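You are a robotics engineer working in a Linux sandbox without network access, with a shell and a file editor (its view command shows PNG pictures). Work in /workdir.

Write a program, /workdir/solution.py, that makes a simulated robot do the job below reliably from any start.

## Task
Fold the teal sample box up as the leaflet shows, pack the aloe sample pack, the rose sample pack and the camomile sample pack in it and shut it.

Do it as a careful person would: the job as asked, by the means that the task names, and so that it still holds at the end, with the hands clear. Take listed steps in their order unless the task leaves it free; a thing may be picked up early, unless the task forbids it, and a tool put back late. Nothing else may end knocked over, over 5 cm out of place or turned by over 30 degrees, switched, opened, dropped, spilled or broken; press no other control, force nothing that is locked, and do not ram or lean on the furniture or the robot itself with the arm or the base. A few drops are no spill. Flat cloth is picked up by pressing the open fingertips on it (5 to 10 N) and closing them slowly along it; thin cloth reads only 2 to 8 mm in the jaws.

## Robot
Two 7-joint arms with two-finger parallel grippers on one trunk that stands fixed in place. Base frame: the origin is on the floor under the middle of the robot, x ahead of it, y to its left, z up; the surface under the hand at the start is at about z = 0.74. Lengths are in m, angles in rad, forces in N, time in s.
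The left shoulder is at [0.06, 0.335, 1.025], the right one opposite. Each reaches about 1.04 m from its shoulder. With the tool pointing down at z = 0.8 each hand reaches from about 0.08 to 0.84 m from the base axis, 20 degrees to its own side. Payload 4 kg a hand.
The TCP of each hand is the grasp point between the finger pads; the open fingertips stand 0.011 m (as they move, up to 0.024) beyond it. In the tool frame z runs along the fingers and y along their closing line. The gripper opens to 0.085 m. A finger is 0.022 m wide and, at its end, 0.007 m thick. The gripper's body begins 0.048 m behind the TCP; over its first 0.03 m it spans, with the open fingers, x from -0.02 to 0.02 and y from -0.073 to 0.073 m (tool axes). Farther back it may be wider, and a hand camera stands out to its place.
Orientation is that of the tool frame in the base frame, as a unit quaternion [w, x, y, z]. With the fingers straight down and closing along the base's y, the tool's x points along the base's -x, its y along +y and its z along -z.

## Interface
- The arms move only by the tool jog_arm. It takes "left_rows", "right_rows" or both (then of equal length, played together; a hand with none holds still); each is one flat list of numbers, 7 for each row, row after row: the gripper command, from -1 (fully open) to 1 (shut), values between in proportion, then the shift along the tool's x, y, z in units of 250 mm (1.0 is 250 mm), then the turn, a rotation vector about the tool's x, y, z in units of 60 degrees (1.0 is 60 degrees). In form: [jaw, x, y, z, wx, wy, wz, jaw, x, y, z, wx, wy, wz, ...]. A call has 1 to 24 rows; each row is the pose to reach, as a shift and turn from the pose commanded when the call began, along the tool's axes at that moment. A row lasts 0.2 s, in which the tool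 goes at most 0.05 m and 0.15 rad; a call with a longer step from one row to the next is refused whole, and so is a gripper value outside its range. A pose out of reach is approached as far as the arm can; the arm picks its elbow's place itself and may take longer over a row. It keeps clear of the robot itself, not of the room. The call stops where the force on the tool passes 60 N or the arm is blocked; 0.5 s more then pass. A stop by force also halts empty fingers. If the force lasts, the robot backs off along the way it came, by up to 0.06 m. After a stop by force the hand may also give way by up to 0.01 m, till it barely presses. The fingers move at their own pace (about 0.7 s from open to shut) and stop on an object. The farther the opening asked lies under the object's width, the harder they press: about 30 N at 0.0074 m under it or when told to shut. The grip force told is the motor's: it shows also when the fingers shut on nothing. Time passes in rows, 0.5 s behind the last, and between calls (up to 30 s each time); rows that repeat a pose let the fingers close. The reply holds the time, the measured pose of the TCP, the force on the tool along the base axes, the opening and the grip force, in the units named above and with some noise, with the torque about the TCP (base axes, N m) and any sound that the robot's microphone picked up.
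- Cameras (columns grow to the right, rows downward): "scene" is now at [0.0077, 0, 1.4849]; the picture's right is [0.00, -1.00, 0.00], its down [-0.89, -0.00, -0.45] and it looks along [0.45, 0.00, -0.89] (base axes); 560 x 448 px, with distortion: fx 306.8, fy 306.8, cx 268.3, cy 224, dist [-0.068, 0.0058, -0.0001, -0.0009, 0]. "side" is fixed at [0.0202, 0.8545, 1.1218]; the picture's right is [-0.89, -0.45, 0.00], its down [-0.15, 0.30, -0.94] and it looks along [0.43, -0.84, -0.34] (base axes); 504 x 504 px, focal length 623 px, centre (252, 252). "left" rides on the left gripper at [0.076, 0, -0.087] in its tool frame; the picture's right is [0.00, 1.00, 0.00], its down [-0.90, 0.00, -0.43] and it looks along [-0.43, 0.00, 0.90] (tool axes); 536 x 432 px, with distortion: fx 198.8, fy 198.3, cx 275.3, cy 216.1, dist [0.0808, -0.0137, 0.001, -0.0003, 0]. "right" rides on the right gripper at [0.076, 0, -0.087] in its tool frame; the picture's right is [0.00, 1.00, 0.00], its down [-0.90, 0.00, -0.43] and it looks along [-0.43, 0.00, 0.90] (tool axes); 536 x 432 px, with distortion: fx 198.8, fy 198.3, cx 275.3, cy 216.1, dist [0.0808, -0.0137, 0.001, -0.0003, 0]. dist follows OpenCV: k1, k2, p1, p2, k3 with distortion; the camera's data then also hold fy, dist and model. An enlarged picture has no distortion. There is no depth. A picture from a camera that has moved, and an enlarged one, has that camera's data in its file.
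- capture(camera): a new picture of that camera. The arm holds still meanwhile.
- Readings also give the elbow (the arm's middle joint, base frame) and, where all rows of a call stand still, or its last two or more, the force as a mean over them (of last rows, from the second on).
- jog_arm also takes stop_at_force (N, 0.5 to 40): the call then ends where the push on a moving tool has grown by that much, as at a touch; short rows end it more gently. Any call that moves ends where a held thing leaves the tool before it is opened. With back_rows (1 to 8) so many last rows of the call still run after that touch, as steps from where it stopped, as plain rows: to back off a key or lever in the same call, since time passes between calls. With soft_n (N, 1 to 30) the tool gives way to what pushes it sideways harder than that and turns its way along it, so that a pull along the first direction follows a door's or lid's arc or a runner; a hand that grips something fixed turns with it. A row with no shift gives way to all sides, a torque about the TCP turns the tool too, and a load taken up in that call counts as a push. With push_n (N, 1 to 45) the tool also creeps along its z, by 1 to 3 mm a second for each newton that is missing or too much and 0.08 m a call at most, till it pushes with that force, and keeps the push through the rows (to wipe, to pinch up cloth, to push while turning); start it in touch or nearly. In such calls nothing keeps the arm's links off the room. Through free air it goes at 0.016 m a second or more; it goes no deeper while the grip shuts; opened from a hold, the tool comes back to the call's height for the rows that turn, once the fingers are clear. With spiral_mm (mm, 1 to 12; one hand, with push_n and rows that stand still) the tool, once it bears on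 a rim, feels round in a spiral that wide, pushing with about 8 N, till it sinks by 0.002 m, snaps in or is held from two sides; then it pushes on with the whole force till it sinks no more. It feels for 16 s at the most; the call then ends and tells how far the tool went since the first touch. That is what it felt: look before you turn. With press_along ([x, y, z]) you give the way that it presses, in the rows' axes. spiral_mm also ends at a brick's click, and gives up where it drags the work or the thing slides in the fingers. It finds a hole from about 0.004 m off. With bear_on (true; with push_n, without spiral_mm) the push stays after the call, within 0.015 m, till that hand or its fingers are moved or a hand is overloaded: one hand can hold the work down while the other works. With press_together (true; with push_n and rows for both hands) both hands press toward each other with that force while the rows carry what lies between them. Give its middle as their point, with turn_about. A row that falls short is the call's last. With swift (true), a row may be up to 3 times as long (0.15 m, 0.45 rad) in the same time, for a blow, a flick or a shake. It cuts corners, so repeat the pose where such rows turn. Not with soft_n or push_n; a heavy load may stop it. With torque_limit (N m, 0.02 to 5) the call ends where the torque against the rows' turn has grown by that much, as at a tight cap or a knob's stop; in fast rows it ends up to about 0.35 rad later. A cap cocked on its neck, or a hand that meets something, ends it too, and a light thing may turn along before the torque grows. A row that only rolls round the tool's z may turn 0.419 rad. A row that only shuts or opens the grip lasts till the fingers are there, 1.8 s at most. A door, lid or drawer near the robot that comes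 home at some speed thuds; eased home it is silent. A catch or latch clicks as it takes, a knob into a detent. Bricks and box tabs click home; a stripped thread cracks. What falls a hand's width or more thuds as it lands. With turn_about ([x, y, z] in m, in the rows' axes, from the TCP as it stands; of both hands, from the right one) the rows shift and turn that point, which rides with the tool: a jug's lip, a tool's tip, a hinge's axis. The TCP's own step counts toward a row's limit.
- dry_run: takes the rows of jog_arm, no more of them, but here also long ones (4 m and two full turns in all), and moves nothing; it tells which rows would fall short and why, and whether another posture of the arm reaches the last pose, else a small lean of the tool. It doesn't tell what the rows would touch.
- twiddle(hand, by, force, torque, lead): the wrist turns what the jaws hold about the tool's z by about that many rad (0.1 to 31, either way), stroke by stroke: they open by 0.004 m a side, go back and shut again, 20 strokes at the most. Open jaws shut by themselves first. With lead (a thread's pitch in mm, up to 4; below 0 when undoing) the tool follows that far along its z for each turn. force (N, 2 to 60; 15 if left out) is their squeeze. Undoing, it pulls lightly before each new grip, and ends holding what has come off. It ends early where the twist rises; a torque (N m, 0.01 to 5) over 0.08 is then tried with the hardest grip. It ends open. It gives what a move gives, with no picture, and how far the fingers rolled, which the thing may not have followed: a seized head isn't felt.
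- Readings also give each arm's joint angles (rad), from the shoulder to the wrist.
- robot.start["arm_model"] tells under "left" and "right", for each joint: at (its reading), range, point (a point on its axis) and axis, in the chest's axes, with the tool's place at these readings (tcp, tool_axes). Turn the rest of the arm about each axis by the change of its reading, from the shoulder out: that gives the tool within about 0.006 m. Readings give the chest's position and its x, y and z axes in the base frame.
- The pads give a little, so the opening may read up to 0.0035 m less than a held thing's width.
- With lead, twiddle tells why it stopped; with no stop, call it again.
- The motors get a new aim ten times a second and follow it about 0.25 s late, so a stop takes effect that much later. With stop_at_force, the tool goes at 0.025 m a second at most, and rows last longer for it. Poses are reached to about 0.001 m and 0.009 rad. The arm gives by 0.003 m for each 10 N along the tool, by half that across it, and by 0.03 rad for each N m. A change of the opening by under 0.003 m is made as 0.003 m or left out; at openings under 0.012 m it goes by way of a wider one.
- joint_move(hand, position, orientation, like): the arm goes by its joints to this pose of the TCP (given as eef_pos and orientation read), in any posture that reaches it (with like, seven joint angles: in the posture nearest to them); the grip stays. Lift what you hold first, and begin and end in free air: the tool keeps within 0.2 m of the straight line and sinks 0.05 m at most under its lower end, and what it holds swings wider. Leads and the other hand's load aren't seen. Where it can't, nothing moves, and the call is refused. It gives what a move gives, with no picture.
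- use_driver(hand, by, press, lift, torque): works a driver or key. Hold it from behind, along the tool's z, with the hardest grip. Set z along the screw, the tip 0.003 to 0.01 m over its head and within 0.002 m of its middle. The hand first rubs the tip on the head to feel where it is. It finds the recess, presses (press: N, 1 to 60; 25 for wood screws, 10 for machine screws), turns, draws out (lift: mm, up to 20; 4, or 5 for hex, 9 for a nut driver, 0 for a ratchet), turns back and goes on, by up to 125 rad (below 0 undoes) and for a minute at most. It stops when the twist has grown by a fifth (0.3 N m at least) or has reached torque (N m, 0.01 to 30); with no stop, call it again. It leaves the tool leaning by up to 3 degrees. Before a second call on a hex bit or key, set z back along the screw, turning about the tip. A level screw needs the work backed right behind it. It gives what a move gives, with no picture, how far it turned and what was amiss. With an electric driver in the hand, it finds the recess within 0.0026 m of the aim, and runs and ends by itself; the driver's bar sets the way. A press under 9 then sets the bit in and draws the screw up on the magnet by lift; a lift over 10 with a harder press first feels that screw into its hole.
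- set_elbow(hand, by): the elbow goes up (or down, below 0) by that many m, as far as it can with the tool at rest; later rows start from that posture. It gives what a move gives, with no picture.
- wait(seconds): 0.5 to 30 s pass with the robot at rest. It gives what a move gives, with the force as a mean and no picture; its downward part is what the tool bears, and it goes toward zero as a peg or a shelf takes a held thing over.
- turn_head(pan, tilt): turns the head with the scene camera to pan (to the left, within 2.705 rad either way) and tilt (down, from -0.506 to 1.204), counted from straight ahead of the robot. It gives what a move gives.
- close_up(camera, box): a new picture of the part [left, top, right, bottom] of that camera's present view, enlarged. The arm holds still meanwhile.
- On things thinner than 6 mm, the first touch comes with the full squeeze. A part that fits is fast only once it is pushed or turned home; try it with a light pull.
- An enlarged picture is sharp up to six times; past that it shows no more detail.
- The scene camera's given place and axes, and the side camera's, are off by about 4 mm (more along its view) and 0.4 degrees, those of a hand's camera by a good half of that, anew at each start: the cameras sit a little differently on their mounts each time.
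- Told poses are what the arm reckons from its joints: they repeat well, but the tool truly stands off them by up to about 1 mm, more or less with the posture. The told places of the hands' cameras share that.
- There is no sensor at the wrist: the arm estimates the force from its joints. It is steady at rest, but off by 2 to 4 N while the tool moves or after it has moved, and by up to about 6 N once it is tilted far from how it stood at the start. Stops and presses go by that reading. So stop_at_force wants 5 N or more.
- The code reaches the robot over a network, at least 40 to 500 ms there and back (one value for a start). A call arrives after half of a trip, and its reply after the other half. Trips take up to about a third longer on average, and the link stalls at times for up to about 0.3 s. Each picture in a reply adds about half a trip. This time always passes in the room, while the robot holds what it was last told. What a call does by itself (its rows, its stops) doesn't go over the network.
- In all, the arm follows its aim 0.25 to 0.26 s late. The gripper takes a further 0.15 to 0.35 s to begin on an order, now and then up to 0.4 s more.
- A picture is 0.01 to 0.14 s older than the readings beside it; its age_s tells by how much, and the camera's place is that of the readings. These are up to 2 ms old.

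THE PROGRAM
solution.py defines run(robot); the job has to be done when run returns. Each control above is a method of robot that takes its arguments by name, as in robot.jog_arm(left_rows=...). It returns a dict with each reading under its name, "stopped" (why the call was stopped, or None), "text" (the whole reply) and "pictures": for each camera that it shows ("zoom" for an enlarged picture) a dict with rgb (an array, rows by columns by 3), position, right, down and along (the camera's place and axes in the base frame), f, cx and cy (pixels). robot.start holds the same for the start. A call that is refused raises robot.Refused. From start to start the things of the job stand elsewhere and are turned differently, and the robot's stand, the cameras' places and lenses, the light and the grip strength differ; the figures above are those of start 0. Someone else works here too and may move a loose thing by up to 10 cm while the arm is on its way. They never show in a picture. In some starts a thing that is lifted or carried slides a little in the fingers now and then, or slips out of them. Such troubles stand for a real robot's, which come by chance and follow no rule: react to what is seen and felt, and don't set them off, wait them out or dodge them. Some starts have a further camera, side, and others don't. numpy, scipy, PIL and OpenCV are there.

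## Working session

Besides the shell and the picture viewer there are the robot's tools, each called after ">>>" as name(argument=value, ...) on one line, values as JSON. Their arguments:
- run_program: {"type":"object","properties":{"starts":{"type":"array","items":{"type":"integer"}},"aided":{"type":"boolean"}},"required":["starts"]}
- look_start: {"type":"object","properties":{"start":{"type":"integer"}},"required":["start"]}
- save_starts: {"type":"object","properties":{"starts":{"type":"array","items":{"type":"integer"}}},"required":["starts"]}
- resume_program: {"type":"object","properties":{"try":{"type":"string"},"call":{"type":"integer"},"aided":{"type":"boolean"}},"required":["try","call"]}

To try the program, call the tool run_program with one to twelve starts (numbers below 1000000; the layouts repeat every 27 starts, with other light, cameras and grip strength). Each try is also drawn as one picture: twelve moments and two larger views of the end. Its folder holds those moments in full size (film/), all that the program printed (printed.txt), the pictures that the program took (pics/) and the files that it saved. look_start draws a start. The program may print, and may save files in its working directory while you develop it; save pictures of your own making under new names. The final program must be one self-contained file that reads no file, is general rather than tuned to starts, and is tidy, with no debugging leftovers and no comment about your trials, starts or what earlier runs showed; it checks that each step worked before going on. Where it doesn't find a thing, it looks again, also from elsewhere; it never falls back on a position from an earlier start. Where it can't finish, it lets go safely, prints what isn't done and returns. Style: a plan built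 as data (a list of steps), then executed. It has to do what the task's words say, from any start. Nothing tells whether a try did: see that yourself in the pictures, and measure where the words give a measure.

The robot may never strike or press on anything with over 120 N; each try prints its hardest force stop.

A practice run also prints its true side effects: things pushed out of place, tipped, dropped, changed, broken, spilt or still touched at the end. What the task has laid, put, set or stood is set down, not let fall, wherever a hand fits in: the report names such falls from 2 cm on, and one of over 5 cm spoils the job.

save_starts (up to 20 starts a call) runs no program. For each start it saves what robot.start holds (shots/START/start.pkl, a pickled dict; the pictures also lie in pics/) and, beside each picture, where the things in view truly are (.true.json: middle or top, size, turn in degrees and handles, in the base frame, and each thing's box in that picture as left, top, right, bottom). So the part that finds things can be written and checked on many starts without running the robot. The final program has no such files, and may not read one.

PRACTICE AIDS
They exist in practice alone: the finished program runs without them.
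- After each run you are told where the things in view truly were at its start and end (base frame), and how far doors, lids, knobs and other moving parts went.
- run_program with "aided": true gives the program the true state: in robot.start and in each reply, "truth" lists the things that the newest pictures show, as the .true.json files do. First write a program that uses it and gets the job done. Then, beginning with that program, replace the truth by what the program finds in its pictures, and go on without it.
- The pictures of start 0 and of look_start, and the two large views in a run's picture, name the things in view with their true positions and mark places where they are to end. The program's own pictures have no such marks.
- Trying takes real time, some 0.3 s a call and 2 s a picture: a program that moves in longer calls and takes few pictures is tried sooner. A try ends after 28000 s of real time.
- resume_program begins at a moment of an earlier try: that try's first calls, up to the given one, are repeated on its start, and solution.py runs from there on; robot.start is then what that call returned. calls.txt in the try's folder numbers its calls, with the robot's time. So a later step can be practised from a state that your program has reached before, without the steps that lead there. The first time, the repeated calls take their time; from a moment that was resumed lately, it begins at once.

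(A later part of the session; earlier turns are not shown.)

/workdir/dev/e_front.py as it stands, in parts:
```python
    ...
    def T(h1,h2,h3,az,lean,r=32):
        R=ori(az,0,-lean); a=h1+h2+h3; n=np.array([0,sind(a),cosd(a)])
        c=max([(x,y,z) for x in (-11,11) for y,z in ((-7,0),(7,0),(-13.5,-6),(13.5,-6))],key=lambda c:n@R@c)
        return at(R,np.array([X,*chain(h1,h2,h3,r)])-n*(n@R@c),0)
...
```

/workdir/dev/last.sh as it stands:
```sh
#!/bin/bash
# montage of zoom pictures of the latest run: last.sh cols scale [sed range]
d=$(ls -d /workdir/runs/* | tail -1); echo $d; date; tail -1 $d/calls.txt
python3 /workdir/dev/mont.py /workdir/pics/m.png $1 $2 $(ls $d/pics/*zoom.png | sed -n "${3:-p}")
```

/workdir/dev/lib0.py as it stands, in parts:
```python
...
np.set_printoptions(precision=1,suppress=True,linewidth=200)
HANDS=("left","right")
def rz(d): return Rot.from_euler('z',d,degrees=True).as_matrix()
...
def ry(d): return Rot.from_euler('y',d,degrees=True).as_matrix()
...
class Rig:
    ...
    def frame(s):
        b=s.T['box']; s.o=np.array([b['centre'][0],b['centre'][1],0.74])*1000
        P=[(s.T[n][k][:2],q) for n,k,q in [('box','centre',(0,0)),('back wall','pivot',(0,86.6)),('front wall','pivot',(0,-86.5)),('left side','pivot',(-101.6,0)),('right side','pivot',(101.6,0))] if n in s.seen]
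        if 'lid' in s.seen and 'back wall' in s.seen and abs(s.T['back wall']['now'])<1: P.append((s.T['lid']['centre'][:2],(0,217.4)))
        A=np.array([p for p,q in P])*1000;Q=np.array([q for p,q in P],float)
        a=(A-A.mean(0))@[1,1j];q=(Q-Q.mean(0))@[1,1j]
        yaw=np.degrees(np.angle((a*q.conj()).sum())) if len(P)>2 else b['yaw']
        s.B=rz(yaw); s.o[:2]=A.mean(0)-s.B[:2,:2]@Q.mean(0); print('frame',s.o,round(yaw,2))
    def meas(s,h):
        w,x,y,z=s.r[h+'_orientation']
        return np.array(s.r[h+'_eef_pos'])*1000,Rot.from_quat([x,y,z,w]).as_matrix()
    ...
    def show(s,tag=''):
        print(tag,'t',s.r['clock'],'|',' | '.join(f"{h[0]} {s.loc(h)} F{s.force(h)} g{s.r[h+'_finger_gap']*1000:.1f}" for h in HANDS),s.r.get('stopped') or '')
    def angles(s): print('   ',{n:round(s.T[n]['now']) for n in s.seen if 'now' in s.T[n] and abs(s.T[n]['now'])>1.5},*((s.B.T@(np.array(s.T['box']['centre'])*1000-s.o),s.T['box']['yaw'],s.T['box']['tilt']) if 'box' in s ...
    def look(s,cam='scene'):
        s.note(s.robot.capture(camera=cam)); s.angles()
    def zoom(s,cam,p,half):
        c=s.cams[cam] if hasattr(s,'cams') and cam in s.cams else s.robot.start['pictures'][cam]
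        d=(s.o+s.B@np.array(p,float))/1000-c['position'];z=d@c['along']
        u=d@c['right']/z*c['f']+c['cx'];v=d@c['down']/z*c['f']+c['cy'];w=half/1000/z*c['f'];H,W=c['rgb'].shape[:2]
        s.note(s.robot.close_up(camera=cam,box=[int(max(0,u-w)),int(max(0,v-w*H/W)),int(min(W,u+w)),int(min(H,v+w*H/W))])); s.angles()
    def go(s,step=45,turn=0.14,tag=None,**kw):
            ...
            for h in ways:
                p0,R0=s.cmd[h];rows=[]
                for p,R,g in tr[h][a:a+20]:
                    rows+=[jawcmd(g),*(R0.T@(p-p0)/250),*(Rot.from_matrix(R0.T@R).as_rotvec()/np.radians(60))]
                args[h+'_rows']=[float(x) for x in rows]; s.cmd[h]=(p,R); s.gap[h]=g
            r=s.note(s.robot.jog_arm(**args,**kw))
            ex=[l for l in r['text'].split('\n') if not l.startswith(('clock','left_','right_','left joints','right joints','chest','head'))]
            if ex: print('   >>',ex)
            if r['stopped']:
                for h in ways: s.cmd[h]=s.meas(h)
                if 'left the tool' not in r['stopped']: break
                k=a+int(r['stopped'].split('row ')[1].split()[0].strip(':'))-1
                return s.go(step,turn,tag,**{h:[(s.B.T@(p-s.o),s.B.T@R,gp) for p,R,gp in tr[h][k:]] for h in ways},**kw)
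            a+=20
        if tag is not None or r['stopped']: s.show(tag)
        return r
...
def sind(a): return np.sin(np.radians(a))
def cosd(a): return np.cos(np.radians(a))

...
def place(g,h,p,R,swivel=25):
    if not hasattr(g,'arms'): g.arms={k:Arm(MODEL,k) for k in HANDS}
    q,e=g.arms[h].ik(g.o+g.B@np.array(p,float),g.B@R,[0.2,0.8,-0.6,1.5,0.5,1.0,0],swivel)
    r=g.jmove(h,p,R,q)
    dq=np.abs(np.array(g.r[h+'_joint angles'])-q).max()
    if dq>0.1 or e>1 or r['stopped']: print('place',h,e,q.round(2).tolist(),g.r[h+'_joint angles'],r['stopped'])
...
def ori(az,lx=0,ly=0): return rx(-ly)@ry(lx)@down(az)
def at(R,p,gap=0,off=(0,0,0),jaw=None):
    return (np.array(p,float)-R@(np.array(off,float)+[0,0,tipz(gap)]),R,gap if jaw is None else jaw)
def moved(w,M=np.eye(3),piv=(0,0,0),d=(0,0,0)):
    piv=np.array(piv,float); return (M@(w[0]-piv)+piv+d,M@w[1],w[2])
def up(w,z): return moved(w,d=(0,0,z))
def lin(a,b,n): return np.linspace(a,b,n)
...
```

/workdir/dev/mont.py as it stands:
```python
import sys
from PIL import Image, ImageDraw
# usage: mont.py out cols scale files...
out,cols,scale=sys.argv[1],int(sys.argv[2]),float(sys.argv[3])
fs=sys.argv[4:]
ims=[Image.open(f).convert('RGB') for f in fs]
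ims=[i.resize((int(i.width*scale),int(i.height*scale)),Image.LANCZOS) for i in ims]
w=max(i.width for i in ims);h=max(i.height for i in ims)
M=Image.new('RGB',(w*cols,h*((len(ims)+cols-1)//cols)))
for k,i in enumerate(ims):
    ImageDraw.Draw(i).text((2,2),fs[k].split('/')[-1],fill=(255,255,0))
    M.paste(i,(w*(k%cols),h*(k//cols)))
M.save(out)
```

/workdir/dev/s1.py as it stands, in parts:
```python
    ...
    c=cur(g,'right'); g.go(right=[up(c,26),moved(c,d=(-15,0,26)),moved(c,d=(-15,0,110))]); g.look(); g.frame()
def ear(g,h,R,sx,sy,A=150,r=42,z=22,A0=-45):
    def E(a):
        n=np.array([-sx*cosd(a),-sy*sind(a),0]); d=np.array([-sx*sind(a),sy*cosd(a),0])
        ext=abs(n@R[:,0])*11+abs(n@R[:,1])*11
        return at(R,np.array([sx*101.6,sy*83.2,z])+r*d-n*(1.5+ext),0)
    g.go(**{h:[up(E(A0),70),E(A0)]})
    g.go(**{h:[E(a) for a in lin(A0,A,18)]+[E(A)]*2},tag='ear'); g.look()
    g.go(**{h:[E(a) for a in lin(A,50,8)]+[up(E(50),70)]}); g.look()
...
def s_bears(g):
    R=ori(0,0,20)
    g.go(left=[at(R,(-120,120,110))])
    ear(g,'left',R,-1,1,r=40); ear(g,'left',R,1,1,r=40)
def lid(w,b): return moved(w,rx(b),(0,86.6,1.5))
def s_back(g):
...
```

View /workdir/pics/m.png

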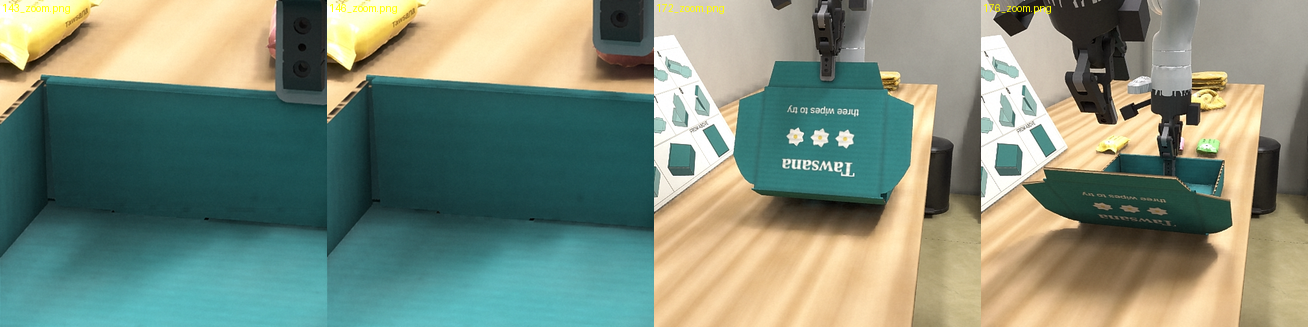

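```bash
cd /workdir && sed -n 108,124p runs/023_start26/calls.txt | tr '\n' ';'
python3 - <<'EOF'
s=open('dev/lib0.py').read()
s=s.replace("if 'now' in s.T[n] and abs(s.T[n]['now'])>1.5}","if 'now' in s.T[n] and abs(s.T[n]['now'])>1.5 and not any(k in n for k in QUIET)}")
s=s.replace('HANDS=("left","right")','HANDS=("left","right"); QUIET=[]')
open('dev/lib0.py','w').write(s)
s=open('dev/s1.py').read()
s=s.replace("def ear(g,h,R,sx,sy,A=150,r=42,z=22,A0=-45):","def ear(g,h,R,sx,sy,A=150,r=42,z=22,A0=-45,dwell=2):").replace("+[E(A)]*2}","+[E(A)]*dwell}")
s=s.replace("ear(g,'left',R,-1,1,r=40); ear(g,'left',R,1,1,r=40)","ear(g,'left',R,-1,1,172,40,dwell=15); ear(g,'left',R,1,1,172,40,dwell=15)")
open('dev/s1.py','w').write(s)
EOF
cat > dev/e1.py <<'EOF'
def run(robot):
    QUIET.extend(['front','side','inner','top'])
    g=Rig(robot); g.frame(); g.gap['right']=0
    s_bears(g); s_back(g)
EOF
cat dev/lib0.py dev/s1.py dev/e1.py > solution.py
```

```text
108 201.3 s wait;109 201.7 s capture;110 202.2 s capture;111 203.5 s jog_arm;112 205.3 s jog_arm;113 207.3 s jog_arm;114 207.6 s close_up;115 209.0 s jog_arm;116 210.5 s jog_arm;117 210.8 s close_up;118 214.0 s jog_arm;119 216.8 s jog_arm;120 218.1 s jog_arm;121 218.4 s capture;122 221.8 s jog_arm;123 223.2 s jog_arm;124 228.1 s jog_arm;
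```

>>> resume_program(try="023_start26", call=121, aided=true)

```text
start 26: the program ran to its end; ended at 280 s after 31 calls; force stops 0; side effects: sample box front is still touched; sample box inner is still touched; picture: runs/024_start26/film.png
truly, at the start (base frame, m): teal sample box middle [0.484, 0.105, 0.741], turned 2.0 degrees; aloe sample pack middle [0.409, -0.161, 0.752], turned -88.0 degrees; teal sample box inside top [0.484, 0.107, 0.743], turned 2.0 degrees; rose sample pack middle [0.492, -0.164, 0.752], turned -82.0 degrees; camomile sample pack middle [0.632, -0.136, 0.752], turned -95.0 degrees; teal sample box inner wall middle [0.488, -0.061, 0.741], turned to -0.0 degrees (shut 90.0, open 0.0); teal sample box wall top middle [0.488, -0.034, 0.741], turned to -0.0 degrees (shut 90.0, open 0.0); teal sample box back wall middle [0.481, 0.216, 0.741], turned to -0.0 degrees (shut 90.0, open 0.0); teal sample box right back ear middle [0.606, 0.219, 0.741], turned to 0.0 degrees (shut 90.0, open 0.0); teal sample box front wall middle [0.487, -0.006, 0.741], turned to -0.0 degrees (shut 90.0, open 0.0); teal sample box right side middle [0.61, 0.109, 0.741], turned to 0.0 degrees (shut 90.0, open 0.0); teal sample box lid middle [0.478, 0.322, 0.741], turned to 0.0 degrees (shut 90.0, open 0.0); teal sample box right front ear middle [0.613, -0.004, 0.741], turned to -0.0 degrees (shut 90.0, open 0.0); teal sample box left back ear middle [0.355, 0.212, 0.741], turned to 0.0 degrees (shut 90.0, open 0.0); teal sample box right lid wing middle [0.593, 0.329, 0.741], turned to 0.0 degrees (shut 90.0, open 0.0); teal sample box left side middle [0.358, 0.102, 0.741], turned to 0.0 degrees (shut 90.0, open 0.0)
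truly, at the end (base frame, m): teal sample box middle [0.454, 0.149, 0.742], turned 0.0 degrees; aloe sample pack middle [0.409, -0.161, 0.752], turned -88.0 degrees; teal sample box inside top [0.454, 0.151, 0.743], turned 0.0 degrees; rose sample pack middle [0.492, -0.164, 0.752], turned -82.0 degrees; camomile sample pack middle [0.632, -0.136, 0.752], turned -95.0 degrees; teal sample box inner wall middle [0.454, 0.069, 0.767], turned to 94.2 degrees (shut 90.0, open 0.0); teal sample box wall top middle [0.454, 0.066, 0.791], turned to 86.4 degrees (shut 90.0, open 0.0); teal sample box front wall middle [0.454, 0.063, 0.766], turned to 89.5 degrees (shut 90.0, open 0.0); teal sample box left front ear middle [0.382, 0.066, 0.766], turned to 89.6 degrees (shut 90.0, open 0.0); teal sample box right front ear middle [0.527, 0.066, 0.767], turned to 89.6 degrees (shut 90.0, open 0.0); teal sample box lid flap middle [0.454, 0.425, 0.876], turned to -0.2 degrees (shut 90.0, open 0.0); teal sample box left side middle [0.352, 0.149, 0.766], turned to 89.7 degrees (shut 90.0, open 0.0); teal sample box right side middle [0.556, 0.15, 0.766], turned to 89.0 degrees (shut 90.0, open 0.0); teal sample box left back ear middle [0.379, 0.228, 0.766], turned to 98.4 degrees (shut 90.0, open 0.0); teal sample box right back ear middle [0.529, 0.229, 0.766], turned to 98.6 degrees (shut 90.0, open 0.0); teal sample box lid middle [0.454, 0.342, 0.818], turned to -0.4 degrees (shut 90.0, open 0.0)
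truly, parts that move: teal sample box inner wall turns from 90 (shut) to 0 (open) degrees: -0 at the start, -0 to 100.3 on the way, 94.2 at the end; teal sample box wall top turns from 90 (shut) to 0 (open) degrees: -0 at the start, -0 to 86.4 on the way, 86.4 at the end; teal sample box back wall turns from 90 (shut) to 0 (open) degrees: -0 at the start, -2.1 to -0 on the way, -2.1 at the end; teal sample box right back ear turns from 90 (shut) to 0 (open) degrees: 0 at the start, -12.8 to 170 on the way, 98.6 at the end; teal sample box front wall turns from 90 (shut) to 0 (open) degrees: -0 at the start, -0 to 90.5 on the way, 89.5 at the end; teal sample box right side turns from 90 (shut) to 0 (open) degrees: 0 at the start, 0 to 89.1 on the way, 89 at the end; teal sample box lid turns from 90 (shut) to 0 (open) degrees: 0 at the start, -1 to 13.4 on the way, -0.4 at the end; teal sample box right front ear turns from 90 (shut) to 0 (open) degrees: -0 at the start, -0 to 90.7 on the way, 89.6 at the end
frame [453.4 149.  740. ] 0.14
ear t 234.0 | l [-81.7  53.8  44.3] F[ 1.7 -1.7 -0.1] g0.0 | r [ -1.1 -83.   38.2] F[-1.4  0.1  1.3] g9.2 
    {'left back ear': 169} [-0.4  0.   2. ] 0.0 0
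    {'left back ear': 98} [-0.4  0.   2. ] 0.0 0
ear t 248.4 | l [82.3 54.1 44.5] F[-0.4 -1.3  1.6] g0.0 | r [ -0.7 -83.   38.1] F[-0.2 -0.3  0.3] g9.2 
    {'right back ear': 170, 'left back ear': 98} [0.6 0.  2. ] 0.0 0
    {'right back ear': 99} [-0.4  0.   2. ] 0.0 0
pitch t 255.2 | l [ -0.4 335.6 260. ] F[ 1.6 -2.   0.8] g85.2 | r [ -0.9 -93.7  37.9] F[-0.4  0.   2.2] g9.2 
    {'left back ear': 98, 'right back ear': 99, 'back wall': -2} [ 0.6 -4.  24. ] 0.0 15
flap t 263.7 | l [  0.3 321.2 105.9] F[ 0.4 -5.6  0.4] g2.8 | r [ -0.8 -93.4  37.9] F[ 0.6 -0.1  1.4] g9.2 
    {} [ 0.6 -3.  24. ] 0.0 15
45 t 267.0 | l [ -0.7 262.5 177.5] F[ 1.8 -1.   0.2] g2.8 | r [ -0.7 -83.5  38.4] F[-0.8 -3.9  1.2] g9.6 
    {'lid flap': -2, 'lid': 13} [0.6 0.  3. ] 0.0 1
up t 272.4 | l [  0.3  52.1 247.3] F[0.4 2.2 3.9] g2.8 | r [ -0.4 -83.3  38.4] F[-0.8 -1.4  1.9] g9.6 
    {'lid flap': -2, 'lid': 10} [0.6 0.  2. ] 0.0 0
down t 275.7 | l [  0.7 239.5 197.9] F[ 1.9 -1.8  2.7] g2.8 | r [ -0.4 -83.2  38.4] F[ 0.1 -2.2  0.1] g9.2 
    {'left back ear': 98, 'right back ear': 99} [0.6 0.  2. ] 0.0 0
    {'left back ear': 98, 'right back ear': 99} [0.6 0.  2. ] 0.0 0
```

```bash
cd /workdir && dev/last.sh 4 0.8 '2,$p'
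```

```text
/workdir/runs/024_start26
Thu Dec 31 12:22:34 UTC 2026
152 279.9 s capture
```

View /workdir/pics/m.png

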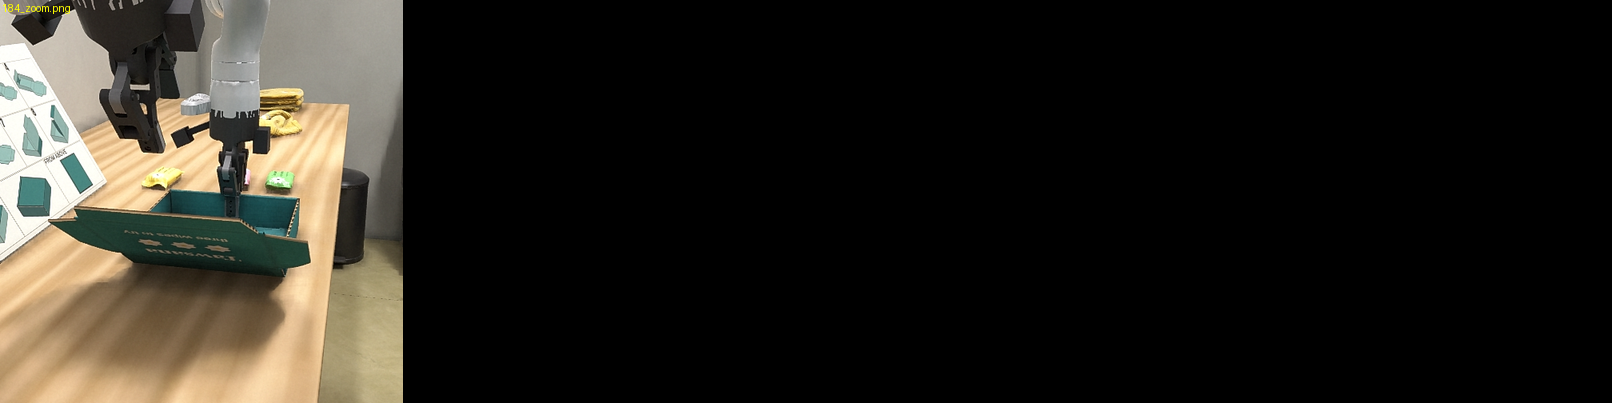

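```bash
cd /workdir
cat >> dev/s1.py <<'EOF'
def lidang(g):
    p=g.B.T@(np.array(g.T['lid']['centre'])*1000-g.o); return np.degrees(np.arctan2(p[2]-1.5,p[1]-86.6))
def s_wing(g,sx):
    Z=lambda: g.zoom('side',(sx*60,230,130),130)
    az=0 if sx>0 else 180; b=lidang(g); R=ori(az,0,90); print('b',b)
    w=lid(at(R,(sx*124,330,1.5),50),b); place(g,'left',w[0],w[1]); g.go(left=[w])
    W=at(R,(sx*124,262,1.5),3,jaw=0)
    g.go(left=[lid((*W[:2],50),b)]+[lid(W,b)]*3,step=15,tag='grip'); Z()
    def tw(w,A): return lid(moved(w,ry(-sx*A),(sx*97,0,1.5)),b)
    g.go(left=[tw(W,A) for A in lin(0,115,16)]+[tw(W,115)]*8,tag='twist'); Z()
    g.go(left=[tw(W,A) for A in lin(115,65,8)]); g.go(left=[tw((*W[:2],25),65)]*2+[tw(at(R,(sx*124,350,1.5),25),65)]); Z(); g.look(); b=lidang(g); print('b',b)
    R=rz(-sx*22)@ori(az,0,90)
    def D(x,s,t,gap,jaw=None): return lid(at(R,(sx*x,s,1.5+t-gap/2),gap,jaw=jaw),b)
    g.go(left=[D(170,330,24,45),D(145,264,24,45)]); g.go(left=[D(92,264,24,45)],step=6,tag='push'); Z()
    g.go(left=[D(x,264,t,gp) for x,t,gp in zip(lin(92,80,6),lin(24,20,6),lin(45,22,6))],tag='half'); Z()
    g.go(left=[D(80,264,8,10,0)]*16,tag='pinch'); Z()
    g.go(left=[D(80,264,60,75)]*2); g.go(left=[D(120,360,60,75)]); Z(); g.look()
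EOF
cat > dev/e1.py <<'EOF'
def run(robot):
    QUIET.extend(['front','side','inner','top','ear'])
    g=Rig(robot); g.frame(); g.gap['right']=0
    s_wing(g,1)
EOF
cat dev/lib0.py dev/s1.py dev/e1.py > solution.py
```

```text
(no output)
```

>>> resume_program(try="024_start26", call=152, aided=true)

```text
start 26: the program ran to its end; ended at 320 s after 25 calls; force stops 0; side effects: sample box front is still touched; sample box inner is still touched; picture: runs/025_start26/film.png
truly, at the start (base frame, m): teal sample box middle [0.484, 0.105, 0.741], turned 2.0 degrees; aloe sample pack middle [0.409, -0.161, 0.752], turned -88.0 degrees; teal sample box inside top [0.484, 0.107, 0.743], turned 2.0 degrees; rose sample pack middle [0.492, -0.164, 0.752], turned -82.0 degrees; camomile sample pack middle [0.632, -0.136, 0.752], turned -95.0 degrees; teal sample box inner wall middle [0.488, -0.061, 0.741], turned to -0.0 degrees (shut 90.0, open 0.0); teal sample box wall top middle [0.488, -0.034, 0.741], turned to -0.0 degrees (shut 90.0, open 0.0); teal sample box back wall middle [0.481, 0.216, 0.741], turned to -0.0 degrees (shut 90.0, open 0.0); teal sample box right back ear middle [0.606, 0.219, 0.741], turned to 0.0 degrees (shut 90.0, open 0.0); teal sample box front wall middle [0.487, -0.006, 0.741], turned to -0.0 degrees (shut 90.0, open 0.0); teal sample box right side middle [0.61, 0.109, 0.741], turned to 0.0 degrees (shut 90.0, open 0.0); teal sample box lid middle [0.478, 0.322, 0.741], turned to 0.0 degrees (shut 90.0, open 0.0); teal sample box right front ear middle [0.613, -0.004, 0.741], turned to -0.0 degrees (shut 90.0, open 0.0); teal sample box left back ear middle [0.355, 0.212, 0.741], turned to 0.0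 degrees (shut 90.0, open 0.0); teal sample box right lid wing middle [0.593, 0.329, 0.741], turned to 0.0 degrees (shut 90.0, open 0.0); teal sample box left side middle [0.358, 0.102, 0.741], turned to 0.0 degrees (shut 90.0, open 0.0)
truly, at the end (base frame, m): teal sample box middle [0.454, 0.149, 0.742], turned 0.0 degrees; aloe sample pack middle [0.409, -0.161, 0.752], turned -88.0 degrees; teal sample box inside top [0.454, 0.151, 0.743], turned 0.0 degrees; rose sample pack middle [0.492, -0.164, 0.752], turned -82.0 degrees; camomile sample pack middle [0.632, -0.136, 0.752], turned -95.0 degrees; teal sample box inner wall middle [0.454, 0.069, 0.767], turned to 94.3 degrees (shut 90.0, open 0.0); teal sample box wall top middle [0.454, 0.066, 0.791], turned to 86.3 degrees (shut 90.0, open 0.0); teal sample box front wall middle [0.454, 0.063, 0.766], turned to 89.5 degrees (shut 90.0, open 0.0); teal sample box left front ear middle [0.382, 0.066, 0.766], turned to 89.6 degrees (shut 90.0, open 0.0); teal sample box right front ear middle [0.527, 0.066, 0.767], turned to 89.6 degrees (shut 90.0, open 0.0); teal sample box left side middle [0.352, 0.149, 0.766], turned to 89.7 degrees (shut 90.0, open 0.0); teal sample box right side middle [0.556, 0.15, 0.766], turned to 89.0 degrees (shut 90.0, open 0.0); teal sample box lid flap middle [0.453, 0.427, 0.873], turned to -3.4 degrees (shut 90.0, open 0.0); teal sample box left back ear middle [0.379, 0.228, 0.766], turned to 98.4 degrees (shut 90.0, open 0.0); teal sample box right back ear middle [0.528, 0.229, 0.766], turned to 98.6 degrees (shut 90.0, open 0.0); teal sample box back wall middle [0.454, 0.256, 0.756], turned to 35.9 degrees (shut 90.0, open 0.0)
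truly, parts that move: teal sample box inner wall turns from 90 (shut) to 0 (open) degrees: -0 at the start, -0 to 94.3 on the way, 94.3 at the end; teal sample box wall top turns from 90 (shut) to 0 (open) degrees: -0 at the start, -0 to 86.4 on the way, 86.3 at the end; teal sample box back wall turns from 90 (shut) to 0 (open) degrees: -0 at the start, -2.1 to 36.2 on the way, 35.9 at the end; teal sample box right back ear turns from 90 (shut) to 0 (open) degrees: 0 at the start, -12.8 to 170 on the way, 98.6 at the end; teal sample box front wall turns from 90 (shut) to 0 (open) degrees: -0 at the start, -0 to 90.3 on the way, 89.5 at the end; teal sample box right side turns from 90 (shut) to 0 (open) degrees: 0 at the start, 0 to 89.1 on the way, 89 at the end; teal sample box lid turns from 90 (shut) to 0 (open) degrees: 0 at the start, -2.7 to 13.4 on the way, -1.4 at the end; teal sample box right front ear turns from 90 (shut) to 0 (open) degrees: -0 at the start, -0 to 89.8 on the way, 89.6 at the end
frame [453.7 149.1 740. ] 0.05
b 35.137901467913174
grip t 290.0 | l [123.3 248.8 116.7] F[ 1.2 -3.7  0.6] g2.8 | r [ -0.6 -82.9  38.3] F[ 0.7 -0.1  0.2] g9.2 
    {} [ 0.3 -0.1  2. ] 0.0 0
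twist t 296.9 | l [ 85.3 235.5 137. ] F[ 3.9 -3.4  0. ] g3.2 | r [ -0.8 -82.9  38.7] F[-1.6  0.4  1.8] g9.2 
    {'right lid wing': 114, 'lid flap': -15, 'lid': -2} [ 0.3 -0.1  2. ] 0.0 0
    {'lid flap': -4, 'right lid wing': 64} [ 0.3 -0.1  2. ] 0.0 0
    {'lid flap': -4, 'right lid wing': 64} [ 0.3 -0.1  2. ] 0.0 0
b 36.35913900437472
   >> ['left hand out of reach, approached as far as the arm can: row 7 (row 7: joint 6 at its end (1 is at the shoulder); short by 0.006 m and 0.087 rad)']
push t 308.2 | l [106.3 304.5 150.8] F[ 1.5 -5.2  0.4] g44.8 | r [ -0.6 -83.   38.3] F[ 0.8 -0.1  0. ] g9.2 
    {'lid flap': -4, 'right lid wing': 64, 'lid': -2} [ 0.3 -0.1  2. ] 0.0 0
half t 310.7 | l [ 93.4 303.3 154.2] F[ 2.8 -3.6  0.4] g22.0 | r [ -0.6 -83.   38.4] F[ 0.3 -0.5 -0.6] g9.2 
    {'lid flap': -4, 'right lid wing': 64, 'lid': -2} [ 0.3 -0.1  2. ] 0.0 0
pinch t 315.2 | l [ 94.8 306.1 149.3] F[ 0.9 -5.   0.8] g4.0 | r [ -0.5 -82.8  38.4] F[0.3 0.6 0.5] g9.2 
    {'lid flap': -3, 'right lid wing': 64, 'lid': -2} [0.3 0.9 2. ] 0.0 0
   >> ['left hand out of reach, approached as far as the arm can: row 3 (row 3: joint 6 at its end (1 is at the shoulder); short by 0.027 m and 0.0 rad)']
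    {'lid flap': -3, 'back wall': 36} [ 0.3 -0.1  2. ] 0.0 0
    {'lid flap': -3, 'back wall': 36} [ 0.3 -0.1  2. ] 0.0 0
```

```bash
cd /workdir && dev/last.sh 4 0.65
```

```text
/workdir/runs/025_start26
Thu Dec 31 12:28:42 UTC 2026
177 320.1 s capture
```

View /workdir/pics/m.png

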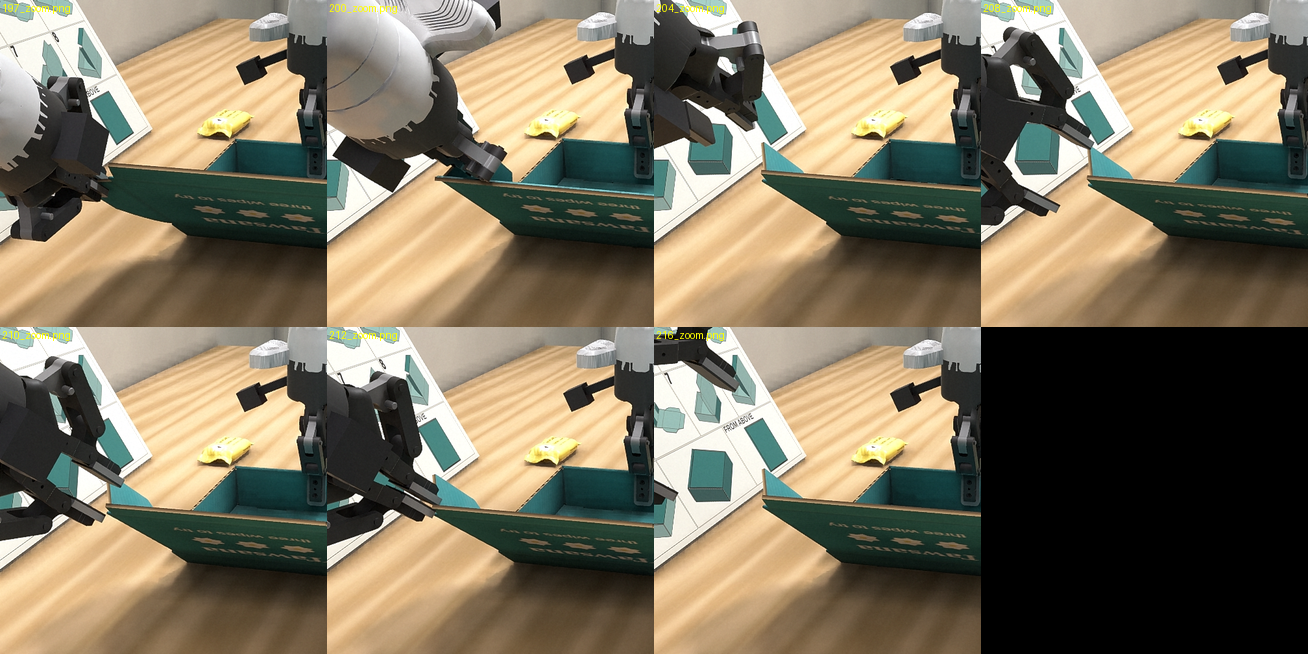

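```bash
cd /workdir && sed -n 160,168p runs/025_start26/calls.txt | tr '\n' ';'; python3 - <<'EOF'
s=open('dev/lib0.py').read()
s=s.replace("""            if r['stopped']:
                for h in ways: s.cmd[h]=s.meas(h)
""","""            if 'out of reach' in r['text']: s.show('short'); raise SystemExit
            if r['stopped']:
                for h in ways: s.cmd[h]=s.meas(h)
""").replace("raise SystemExit","raise RuntimeError('short')")
open('dev/lib0.py','w').write(s)
s=open('dev/s1.py').read()
s=s[:s.index('def s_wing')]+'''def s_wing(g,sx,b=36):
    Z=lambda: g.zoom('side',(sx*60,230,130),130)
    az=0 if sx>0 else 180; R=ori(az,0,90)
    w=lid(at(R,(sx*124,350,1.5),70),b); g.go(left=[lid(at(ori(-90,0,80),(sx*60,370,30),70),b),w])
    W=at(R,(sx*126,264,1.5),3,jaw=0)
    g.go(left=[lid((*W[:2],70),b)]+[lid(W,b)]*3,step=15,tag='grip'); Z()
    def tw(w,A): return lid(moved(w,ry(-sx*A),(sx*97,0,1.5)),b)
    g.go(left=[tw(W,A) for A in lin(0,110,15)]+[tw(W,110)]*5,tag='twist'); Z()
    g.go(left=[tw(W,A) for A in lin(110,62,8)]); g.go(left=[tw((*W[:2],25),62)]*2+[tw(at(R,(sx*124,360,1.5),25),62)]); g.look()
def s_crease(g,sx,b=40):
    Z=lambda: g.zoom('side',(sx*60,230,50),130)
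    def K(x,z,qx=40,lam=None):
        gap=min(85,np.hypot(x-qx,z-4)); lam=np.degrees(np.arctan2(z-4,x-qx)) if lam is None else lam
        return at(ori(-90,-sx*lam,0),(sx*x,235,z),gap,(0,-sx*gap/2,0))
    def A(a,r=31): return 97+r*cosd(a)+1.5*sind(a),1.5+r*sind(a)-1.5*cosd(a)
    w=K(123,22)
    g.go(left=[lid(up(w,70),b),lid(w,b)]); g.go(left=[lid(w,a) for a in lin(b,0,10)],tag='flat'); Z()
    g.go(left=[K(*A(a)) for a in lin(60,120,8)],tag='120'); Z()
    g.go(left=[K(*A(a),lam=28) for a in lin(128,172,6)]+[K(*A(172),lam=28)]*12,tag='172'); Z()
    g.go(left=[K(*A(a),lam=28) for a in lin(160,120,3)]+[K(*A(a)) for a in lin(105,60,4)]+[w]+[lid(w,a) for a in lin(0,b,6)]+[lid(up(w,70),b)]); Z(); g.look()
'''
open('dev/s1.py','w').write(s)
EOF
cat > dev/e1.py <<'EOF'
def run(robot):
    QUIET.extend(['front','side','inner','top','ear'])
    g=Rig(robot); g.frame(); g.gap['right']=0
    s_wing(g,-1); s_crease(g,-1); s_crease(g,1)
EOF
cat dev/lib0.py dev/s1.py dev/e1.py > solution.py
```

```text
160 295.2 s jog_arm;161 296.9 s jog_arm;162 297.2 s close_up;163 299.8 s jog_arm;164 301.8 s jog_arm;165 302.1 s close_up;166 302.6 s capture;167 305.5 s jog_arm;168 308.2 s jog_arm;
```

>>> resume_program(try="025_start26", call=166, aided=true)

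```text
start 26: the program crashed; ended at 328 s after 12 calls; force stops 0; side effects: sample box front is still touched; sample box inner is still touched; picture: runs/026_start26/film.png
truly, at the start (base frame, m): teal sample box middle [0.484, 0.105, 0.741], turned 2.0 degrees; aloe sample pack middle [0.409, -0.161, 0.752], turned -88.0 degrees; teal sample box inside top [0.484, 0.107, 0.743], turned 2.0 degrees; rose sample pack middle [0.492, -0.164, 0.752], turned -82.0 degrees; camomile sample pack middle [0.632, -0.136, 0.752], turned -95.0 degrees; teal sample box inner wall middle [0.488, -0.061, 0.741], turned to -0.0 degrees (shut 90.0, open 0.0); teal sample box wall top middle [0.488, -0.034, 0.741], turned to -0.0 degrees (shut 90.0, open 0.0); teal sample box back wall middle [0.481, 0.216, 0.741], turned to -0.0 degrees (shut 90.0, open 0.0); teal sample box right back ear middle [0.606, 0.219, 0.741], turned to 0.0 degrees (shut 90.0, open 0.0); teal sample box front wall middle [0.487, -0.006, 0.741], turned to -0.0 degrees (shut 90.0, open 0.0); teal sample box right side middle [0.61, 0.109, 0.741], turned to 0.0 degrees (shut 90.0, open 0.0); teal sample box lid middle [0.478, 0.322, 0.741], turned to 0.0 degrees (shut 90.0, open 0.0); teal sample box right front ear middle [0.613, -0.004, 0.741], turned to -0.0 degrees (shut 90.0, open 0.0); teal sample box left back ear middle [0.355, 0.212, 0.741], turned to 0.0 degrees (shut 90.0, open 0.0); teal sample box right lid wing middle [0.593, 0.329, 0.741], turned to 0.0 degrees (shut 90.0, open 0.0); teal sample box left side middle [0.358, 0.102, 0.741], turned to 0.0 degrees (shut 90.0, open 0.0)
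truly, at the end (base frame, m): teal sample box middle [0.454, 0.149, 0.742], turned 0.0 degrees; aloe sample pack middle [0.409, -0.161, 0.752], turned -88.0 degrees; teal sample box inside top [0.454, 0.151, 0.743], turned 0.0 degrees; rose sample pack middle [0.492, -0.164, 0.752], turned -82.0 degrees; camomile sample pack middle [0.632, -0.136, 0.752], turned -95.0 degrees; teal sample box inner wall middle [0.454, 0.069, 0.767], turned to 94.3 degrees (shut 90.0, open 0.0); teal sample box wall top middle [0.454, 0.066, 0.791], turned to 86.3 degrees (shut 90.0, open 0.0); teal sample box front wall middle [0.454, 0.063, 0.766], turned to 89.5 degrees (shut 90.0, open 0.0); teal sample box right front ear middle [0.527, 0.066, 0.767], turned to 89.6 degrees (shut 90.0, open 0.0); teal sample box left lid wing middle [0.347, 0.336, 0.831], turned to 59.0 degrees (shut 90.0, open 0.0); teal sample box lid middle [0.454, 0.343, 0.816], turned to -0.5 degrees (shut 90.0, open 0.0); teal sample box left side middle [0.352, 0.149, 0.766], turned to 89.7 degrees (shut 90.0, open 0.0); teal sample box right side middle [0.556, 0.15, 0.766], turned to 89.0 degrees (shut 90.0, open 0.0); teal sample box lid flap middle [0.454, 0.427, 0.873], turned to -3.8 degrees (shut 90.0, open 0.0); teal sample box left back ear middle [0.379, 0.228, 0.766], turned to 98.4 degrees (shut 90.0, open 0.0); teal sample box back wall middle [0.454, 0.256, 0.756], turned to 35.2 degrees (shut 90.0, open 0.0)
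truly, parts that move: teal sample box inner wall turns from 90 (shut) to 0 (open) degrees: -0 at the start, -0 to 94.3 on the way, 94.3 at the end; teal sample box wall top turns from 90 (shut) to 0 (open) degrees: -0 at the start, -0 to 86.4 on the way, 86.3 at the end; teal sample box back wall turns from 90 (shut) to 0 (open) degrees: -0 at the start, -0 to 36.7 on the way, 35.2 at the end; teal sample box right back ear turns from 90 (shut) to 0 (open) degrees: 0 at the start, 0 to 98.6 on the way, 98.6 at the end; teal sample box front wall turns from 90 (shut) to 0 (open) degrees: -0 at the start, -0 to 89.7 on the way, 89.5 at the end; teal sample box right side turns from 90 (shut) to 0 (open) degrees: 0 at the start, 0 to 89 on the way, 89 at the end; teal sample box lid turns from 90 (shut) to 0 (open) degrees: 0 at the start, -2.7 to 0 on the way, -0.5 at the end; teal sample box right front ear turns from 90 (shut) to 0 (open) degrees: -0 at the start, -0 to 89.6 on the way, 89.6 at the end
frame [453.6 149.4 740. ] 0.27
grip t 313.2 | l [-125.6  248.7  119.4] F[ 1.9 -3.7  0.8] g2.8 | r [ -0.8 -83.3  38.3] F[-0.5 -0.5  0.3] g9.2 
    {'lid flap': -4} [ 0.3 -0.4  2. ] 0.0 0
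twist t 318.5 | l [-86.3 232.7 142. ] F[ 0.7 -5.6 -0.2] g3.2 | r [ -0.8 -83.1  38.4] F[ 0.2  1.3 -0.1] g9.2 
    {'left lid wing': 110, 'lid flap': -4} [0.4 0.6 2. ] 0.0 0
    {'lid flap': -4, 'left lid wing': 59, 'back wall': 36} [ 0.3 -0.4  2. ] 0.0 0
   >> ['left hand out of reach, approached as far as the arm can: row 13 (row 13: the arm would meet the other arm; short by 0.008 m and 0.07 rad)']
short t 327.9 | l [-79.8 147.7 169.3] F[-1.5  3.3  0.1] g84.8 | r [ -0.8 -83.3  38.4] F[-0.2 -0.2  1. ] g9.2 
Traceback (most recent call last):
  File "solution.py", line 254, in run
    s_wing(g,-1); s_crease(g,-1); s_crease(g,1)
                  ~~~~~~~~^^^^^^
  File "solution.py", line 247, in s_crease
    g.go(left=[lid(up(w,70),b),lid(w,b)]); g.go(left=[lid(w,a) for a in lin(b,0,10)],tag='flat'); Z()
    ~~~~^^^^^^^^^^^^^^^^^^^^^^^^^^^^^^^^^
  File "solution.py", line 70, in go
    if 'out of reach' in r['text']: s.show('short'); raise RuntimeError('short')
                                                     ^^^^^^^^^^^^^^^^^^^^^^^^^^^
RuntimeError: short
```

```bash
cd /workdir && dev/last.sh 5 0.55
```

```text
/workdir/runs/026_start26
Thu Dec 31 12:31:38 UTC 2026
178 327.9 s jog_arm
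```

View /workdir/pics/m.png

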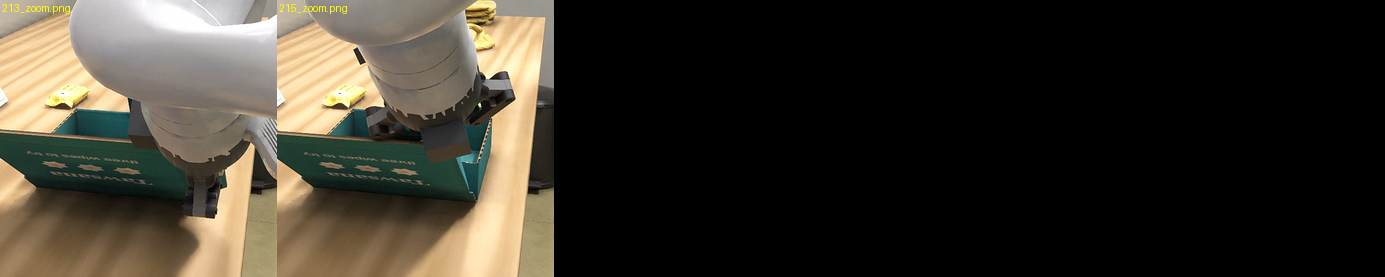

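```bash
cd /workdir && python3 - <<'EOF'
s=open('dev/s1.py').read()
i=s.index('def s_crease'); t=s[i:]
t=t.replace("    w=K(123,22)\n","    w=K(123,22)\n    def lid(w,a): return moved(w,d=(0,158*(cosd(a)-1),158*sind(a)))\n")
open('dev/s1.py','w').write(s[:i]+t)
EOF
sed -i 's/s_wing(g,-1); //' dev/e1.py; cat dev/lib0.py dev/s1.py dev/e1.py > solution.py
```

```text
(no output)
```

>>> resume_program(try="026_start26", call=177, aided=true)

```text
start 26: the program ran to its end; ended at 366 s after 24 calls; force stops 0; side effects: sample box front is still touched; sample box inner is still touched; picture: runs/027_start26/film.png
truly, at the start (base frame, m): teal sample box middle [0.484, 0.105, 0.741], turned 2.0 degrees; aloe sample pack middle [0.409, -0.161, 0.752], turned -88.0 degrees; teal sample box inside top [0.484, 0.107, 0.743], turned 2.0 degrees; rose sample pack middle [0.492, -0.164, 0.752], turned -82.0 degrees; camomile sample pack middle [0.632, -0.136, 0.752], turned -95.0 degrees; teal sample box inner wall middle [0.488, -0.061, 0.741], turned to -0.0 degrees (shut 90.0, open 0.0); teal sample box wall top middle [0.488, -0.034, 0.741], turned to -0.0 degrees (shut 90.0, open 0.0); teal sample box back wall middle [0.481, 0.216, 0.741], turned to -0.0 degrees (shut 90.0, open 0.0); teal sample box right back ear middle [0.606, 0.219, 0.741], turned to 0.0 degrees (shut 90.0, open 0.0); teal sample box front wall middle [0.487, -0.006, 0.741], turned to -0.0 degrees (shut 90.0, open 0.0); teal sample box right side middle [0.61, 0.109, 0.741], turned to 0.0 degrees (shut 90.0, open 0.0); teal sample box lid middle [0.478, 0.322, 0.741], turned to 0.0 degrees (shut 90.0, open 0.0); teal sample box right front ear middle [0.613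, -0.004, 0.741], turned to -0.0 degrees (shut 90.0, open 0.0); teal sample box left back ear middle [0.355, 0.212, 0.741], turned to 0.0 degrees (shut 90.0, open 0.0); teal sample box right lid wing middle [0.593, 0.329, 0.741], turned to 0.0 degrees (shut 90.0, open 0.0); teal sample box left side middle [0.358, 0.102, 0.741], turned to 0.0 degrees (shut 90.0, open 0.0)
truly, at the end (base frame, m): teal sample box middle [0.452, 0.149, 0.742], turned 1.0 degrees; aloe sample pack middle [0.409, -0.161, 0.752], turned -88.0 degrees; teal sample box inside top [0.452, 0.151, 0.743], turned 1.0 degrees; rose sample pack middle [0.492, -0.164, 0.752], turned -82.0 degrees; camomile sample pack middle [0.632, -0.136, 0.752], turned -95.0 degrees; teal sample box inner wall middle [0.454, 0.069, 0.767], turned to 94.4 degrees (shut 90.0, open 0.0); teal sample box wall top middle [0.454, 0.066, 0.791], turned to 86.2 degrees (shut 90.0, open 0.0); teal sample box front wall middle [0.454, 0.063, 0.767], turned to 89.5 degrees (shut 90.0, open 0.0); teal sample box right front ear middle [0.526, 0.067, 0.767], turned to 89.6 degrees (shut 90.0, open 0.0); teal sample box left side middle [0.351, 0.148, 0.767], turned to 89.6 degrees (shut 90.0, open 0.0); teal sample box right side middle [0.554, 0.151, 0.766], turned to 89.0 degrees (shut 90.0, open 0.0); teal sample box right lid wing middle [0.544, 0.371, 0.761], turned to 94.6 degrees (shut 90.0, open 0.0); teal sample box left back ear middle [0.377, 0.227, 0.766], turned to 98.3 degrees (shut 90.0, open 0.0); teal sample box right back ear middle [0.526, 0.23, 0.766], turned to 98.5 degrees (shut 90.0, open 0.0); teal sample box back wall middle [0.451, 0.261, 0.742], turned to 0.7 degrees (shut 90.0, open 0.0); teal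 sample box lid middle [0.449, 0.367, 0.742], turned to -0.6 degrees (shut 90.0, open 0.0)
truly, parts that move: teal sample box inner wall turns from 90 (shut) to 0 (open) degrees: -0 at the start, -0 to 94.4 on the way, 94.4 at the end; teal sample box wall top turns from 90 (shut) to 0 (open) degrees: -0 at the start, -0 to 86.4 on the way, 86.2 at the end; teal sample box back wall turns from 90 (shut) to 0 (open) degrees: -0 at the start, -0 to 36.5 on the way, 0.7 at the end; teal sample box right back ear turns from 90 (shut) to 0 (open) degrees: 0 at the start, 0 to 98.6 on the way, 98.5 at the end; teal sample box front wall turns from 90 (shut) to 0 (open) degrees: -0 at the start, -0 to 89.6 on the way, 89.5 at the end; teal sample box right side turns from 90 (shut) to 0 (open) degrees: 0 at the start, 0 to 89 on the way, 89 at the end; teal sample box lid turns from 90 (shut) to 0 (open) degrees: 0 at the start, -2.3 to 0 on the way, -0.6 at the end; teal sample box right front ear turns from 90 (shut) to 0 (open) degrees: -0 at the start, -0 to 89.6 on the way, 89.6 at the end
frame [453.8 149.4 740. ] 0.16
flat t 332.4 | l [-78.7 235.1  23.7] F[0.7 1.8 2.8] g85.2 | r [ -0.8 -83.4  38.4] F[-0.2 -1.8 -0.3] g9.2 
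    {'left lid wing': 59} [ 0.2 -0.4  2. ] 0.0 0
120 t 335.8 | l [-51.9 235.9  35.3] F[-1.5 -0.1  5.2] g50.8 | r [ -0.1 -83.6  38.4] F[ 2.9 -0.4  0.7] g9.6 
    {'left lid wing': 103} [ 3.2 -0.4  2. ] -2.0 0
172 t 340.7 | l [-41.1 235.1  26.5] F[ 2.6  0.3 11.5] g28.4 | r [ -0.4 -83.2  38.4] F[ 1.2 -0.2  0.5] g9.6 
    {'left lid wing': 159} [ 3.2 -0.4  2. ] -2.0 0
    {'left lid wing': 90} [ 0.2 -0.4  2. ] 0.0 0
    {'left lid wing': 90} [ 0.2 -0.4  2. ] 0.0 0
flat t 351.1 | l [ 79.2 235.1  23.6] F[1.  2.2 2.4] g84.8 | r [ -0.6 -83.3  38.2] F[ 1.  -0.5  1.6] g9.2 
    {'right lid wing': 64} [ 0.2 -0.4  2. ] 0.0 0
120 t 354.3 | l [ 52.  234.8  35.9] F[2.1 2.1 4.6] g50.4 | r [ -1.4 -83.6  38.4] F[-2.1 -1.3  0.5] g9.6 
    {'right lid wing': 108} [-2.8 -0.4  2. ] 2.0 0
   >> ['stopped in row 9 (left hand): the held thing left the tool; the commanded pose is now the measured one']
172 t 360.2 | l [ 41.9 234.3  24. ] F[-2.1  0.4 13.5] g26.8 | r [ -1.6 -83.5  38.9] F[-2.1 -1.5  0.7] g9.6 
    {'right lid wing': 167, 'left lid wing': 90} [-2.8 -0.4  2. ] 2.0 0
    {'right lid wing': 95} [-1.8 -0.4  2. ] 1.0 0
    {'right lid wing': 95} [-1.8 -0.4  2. ] 1.0 0
```

```bash
cd /workdir && dev/last.sh 4 0.6
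```

```text
/workdir/runs/027_start26
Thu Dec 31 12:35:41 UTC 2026
201 366.1 s capture
```

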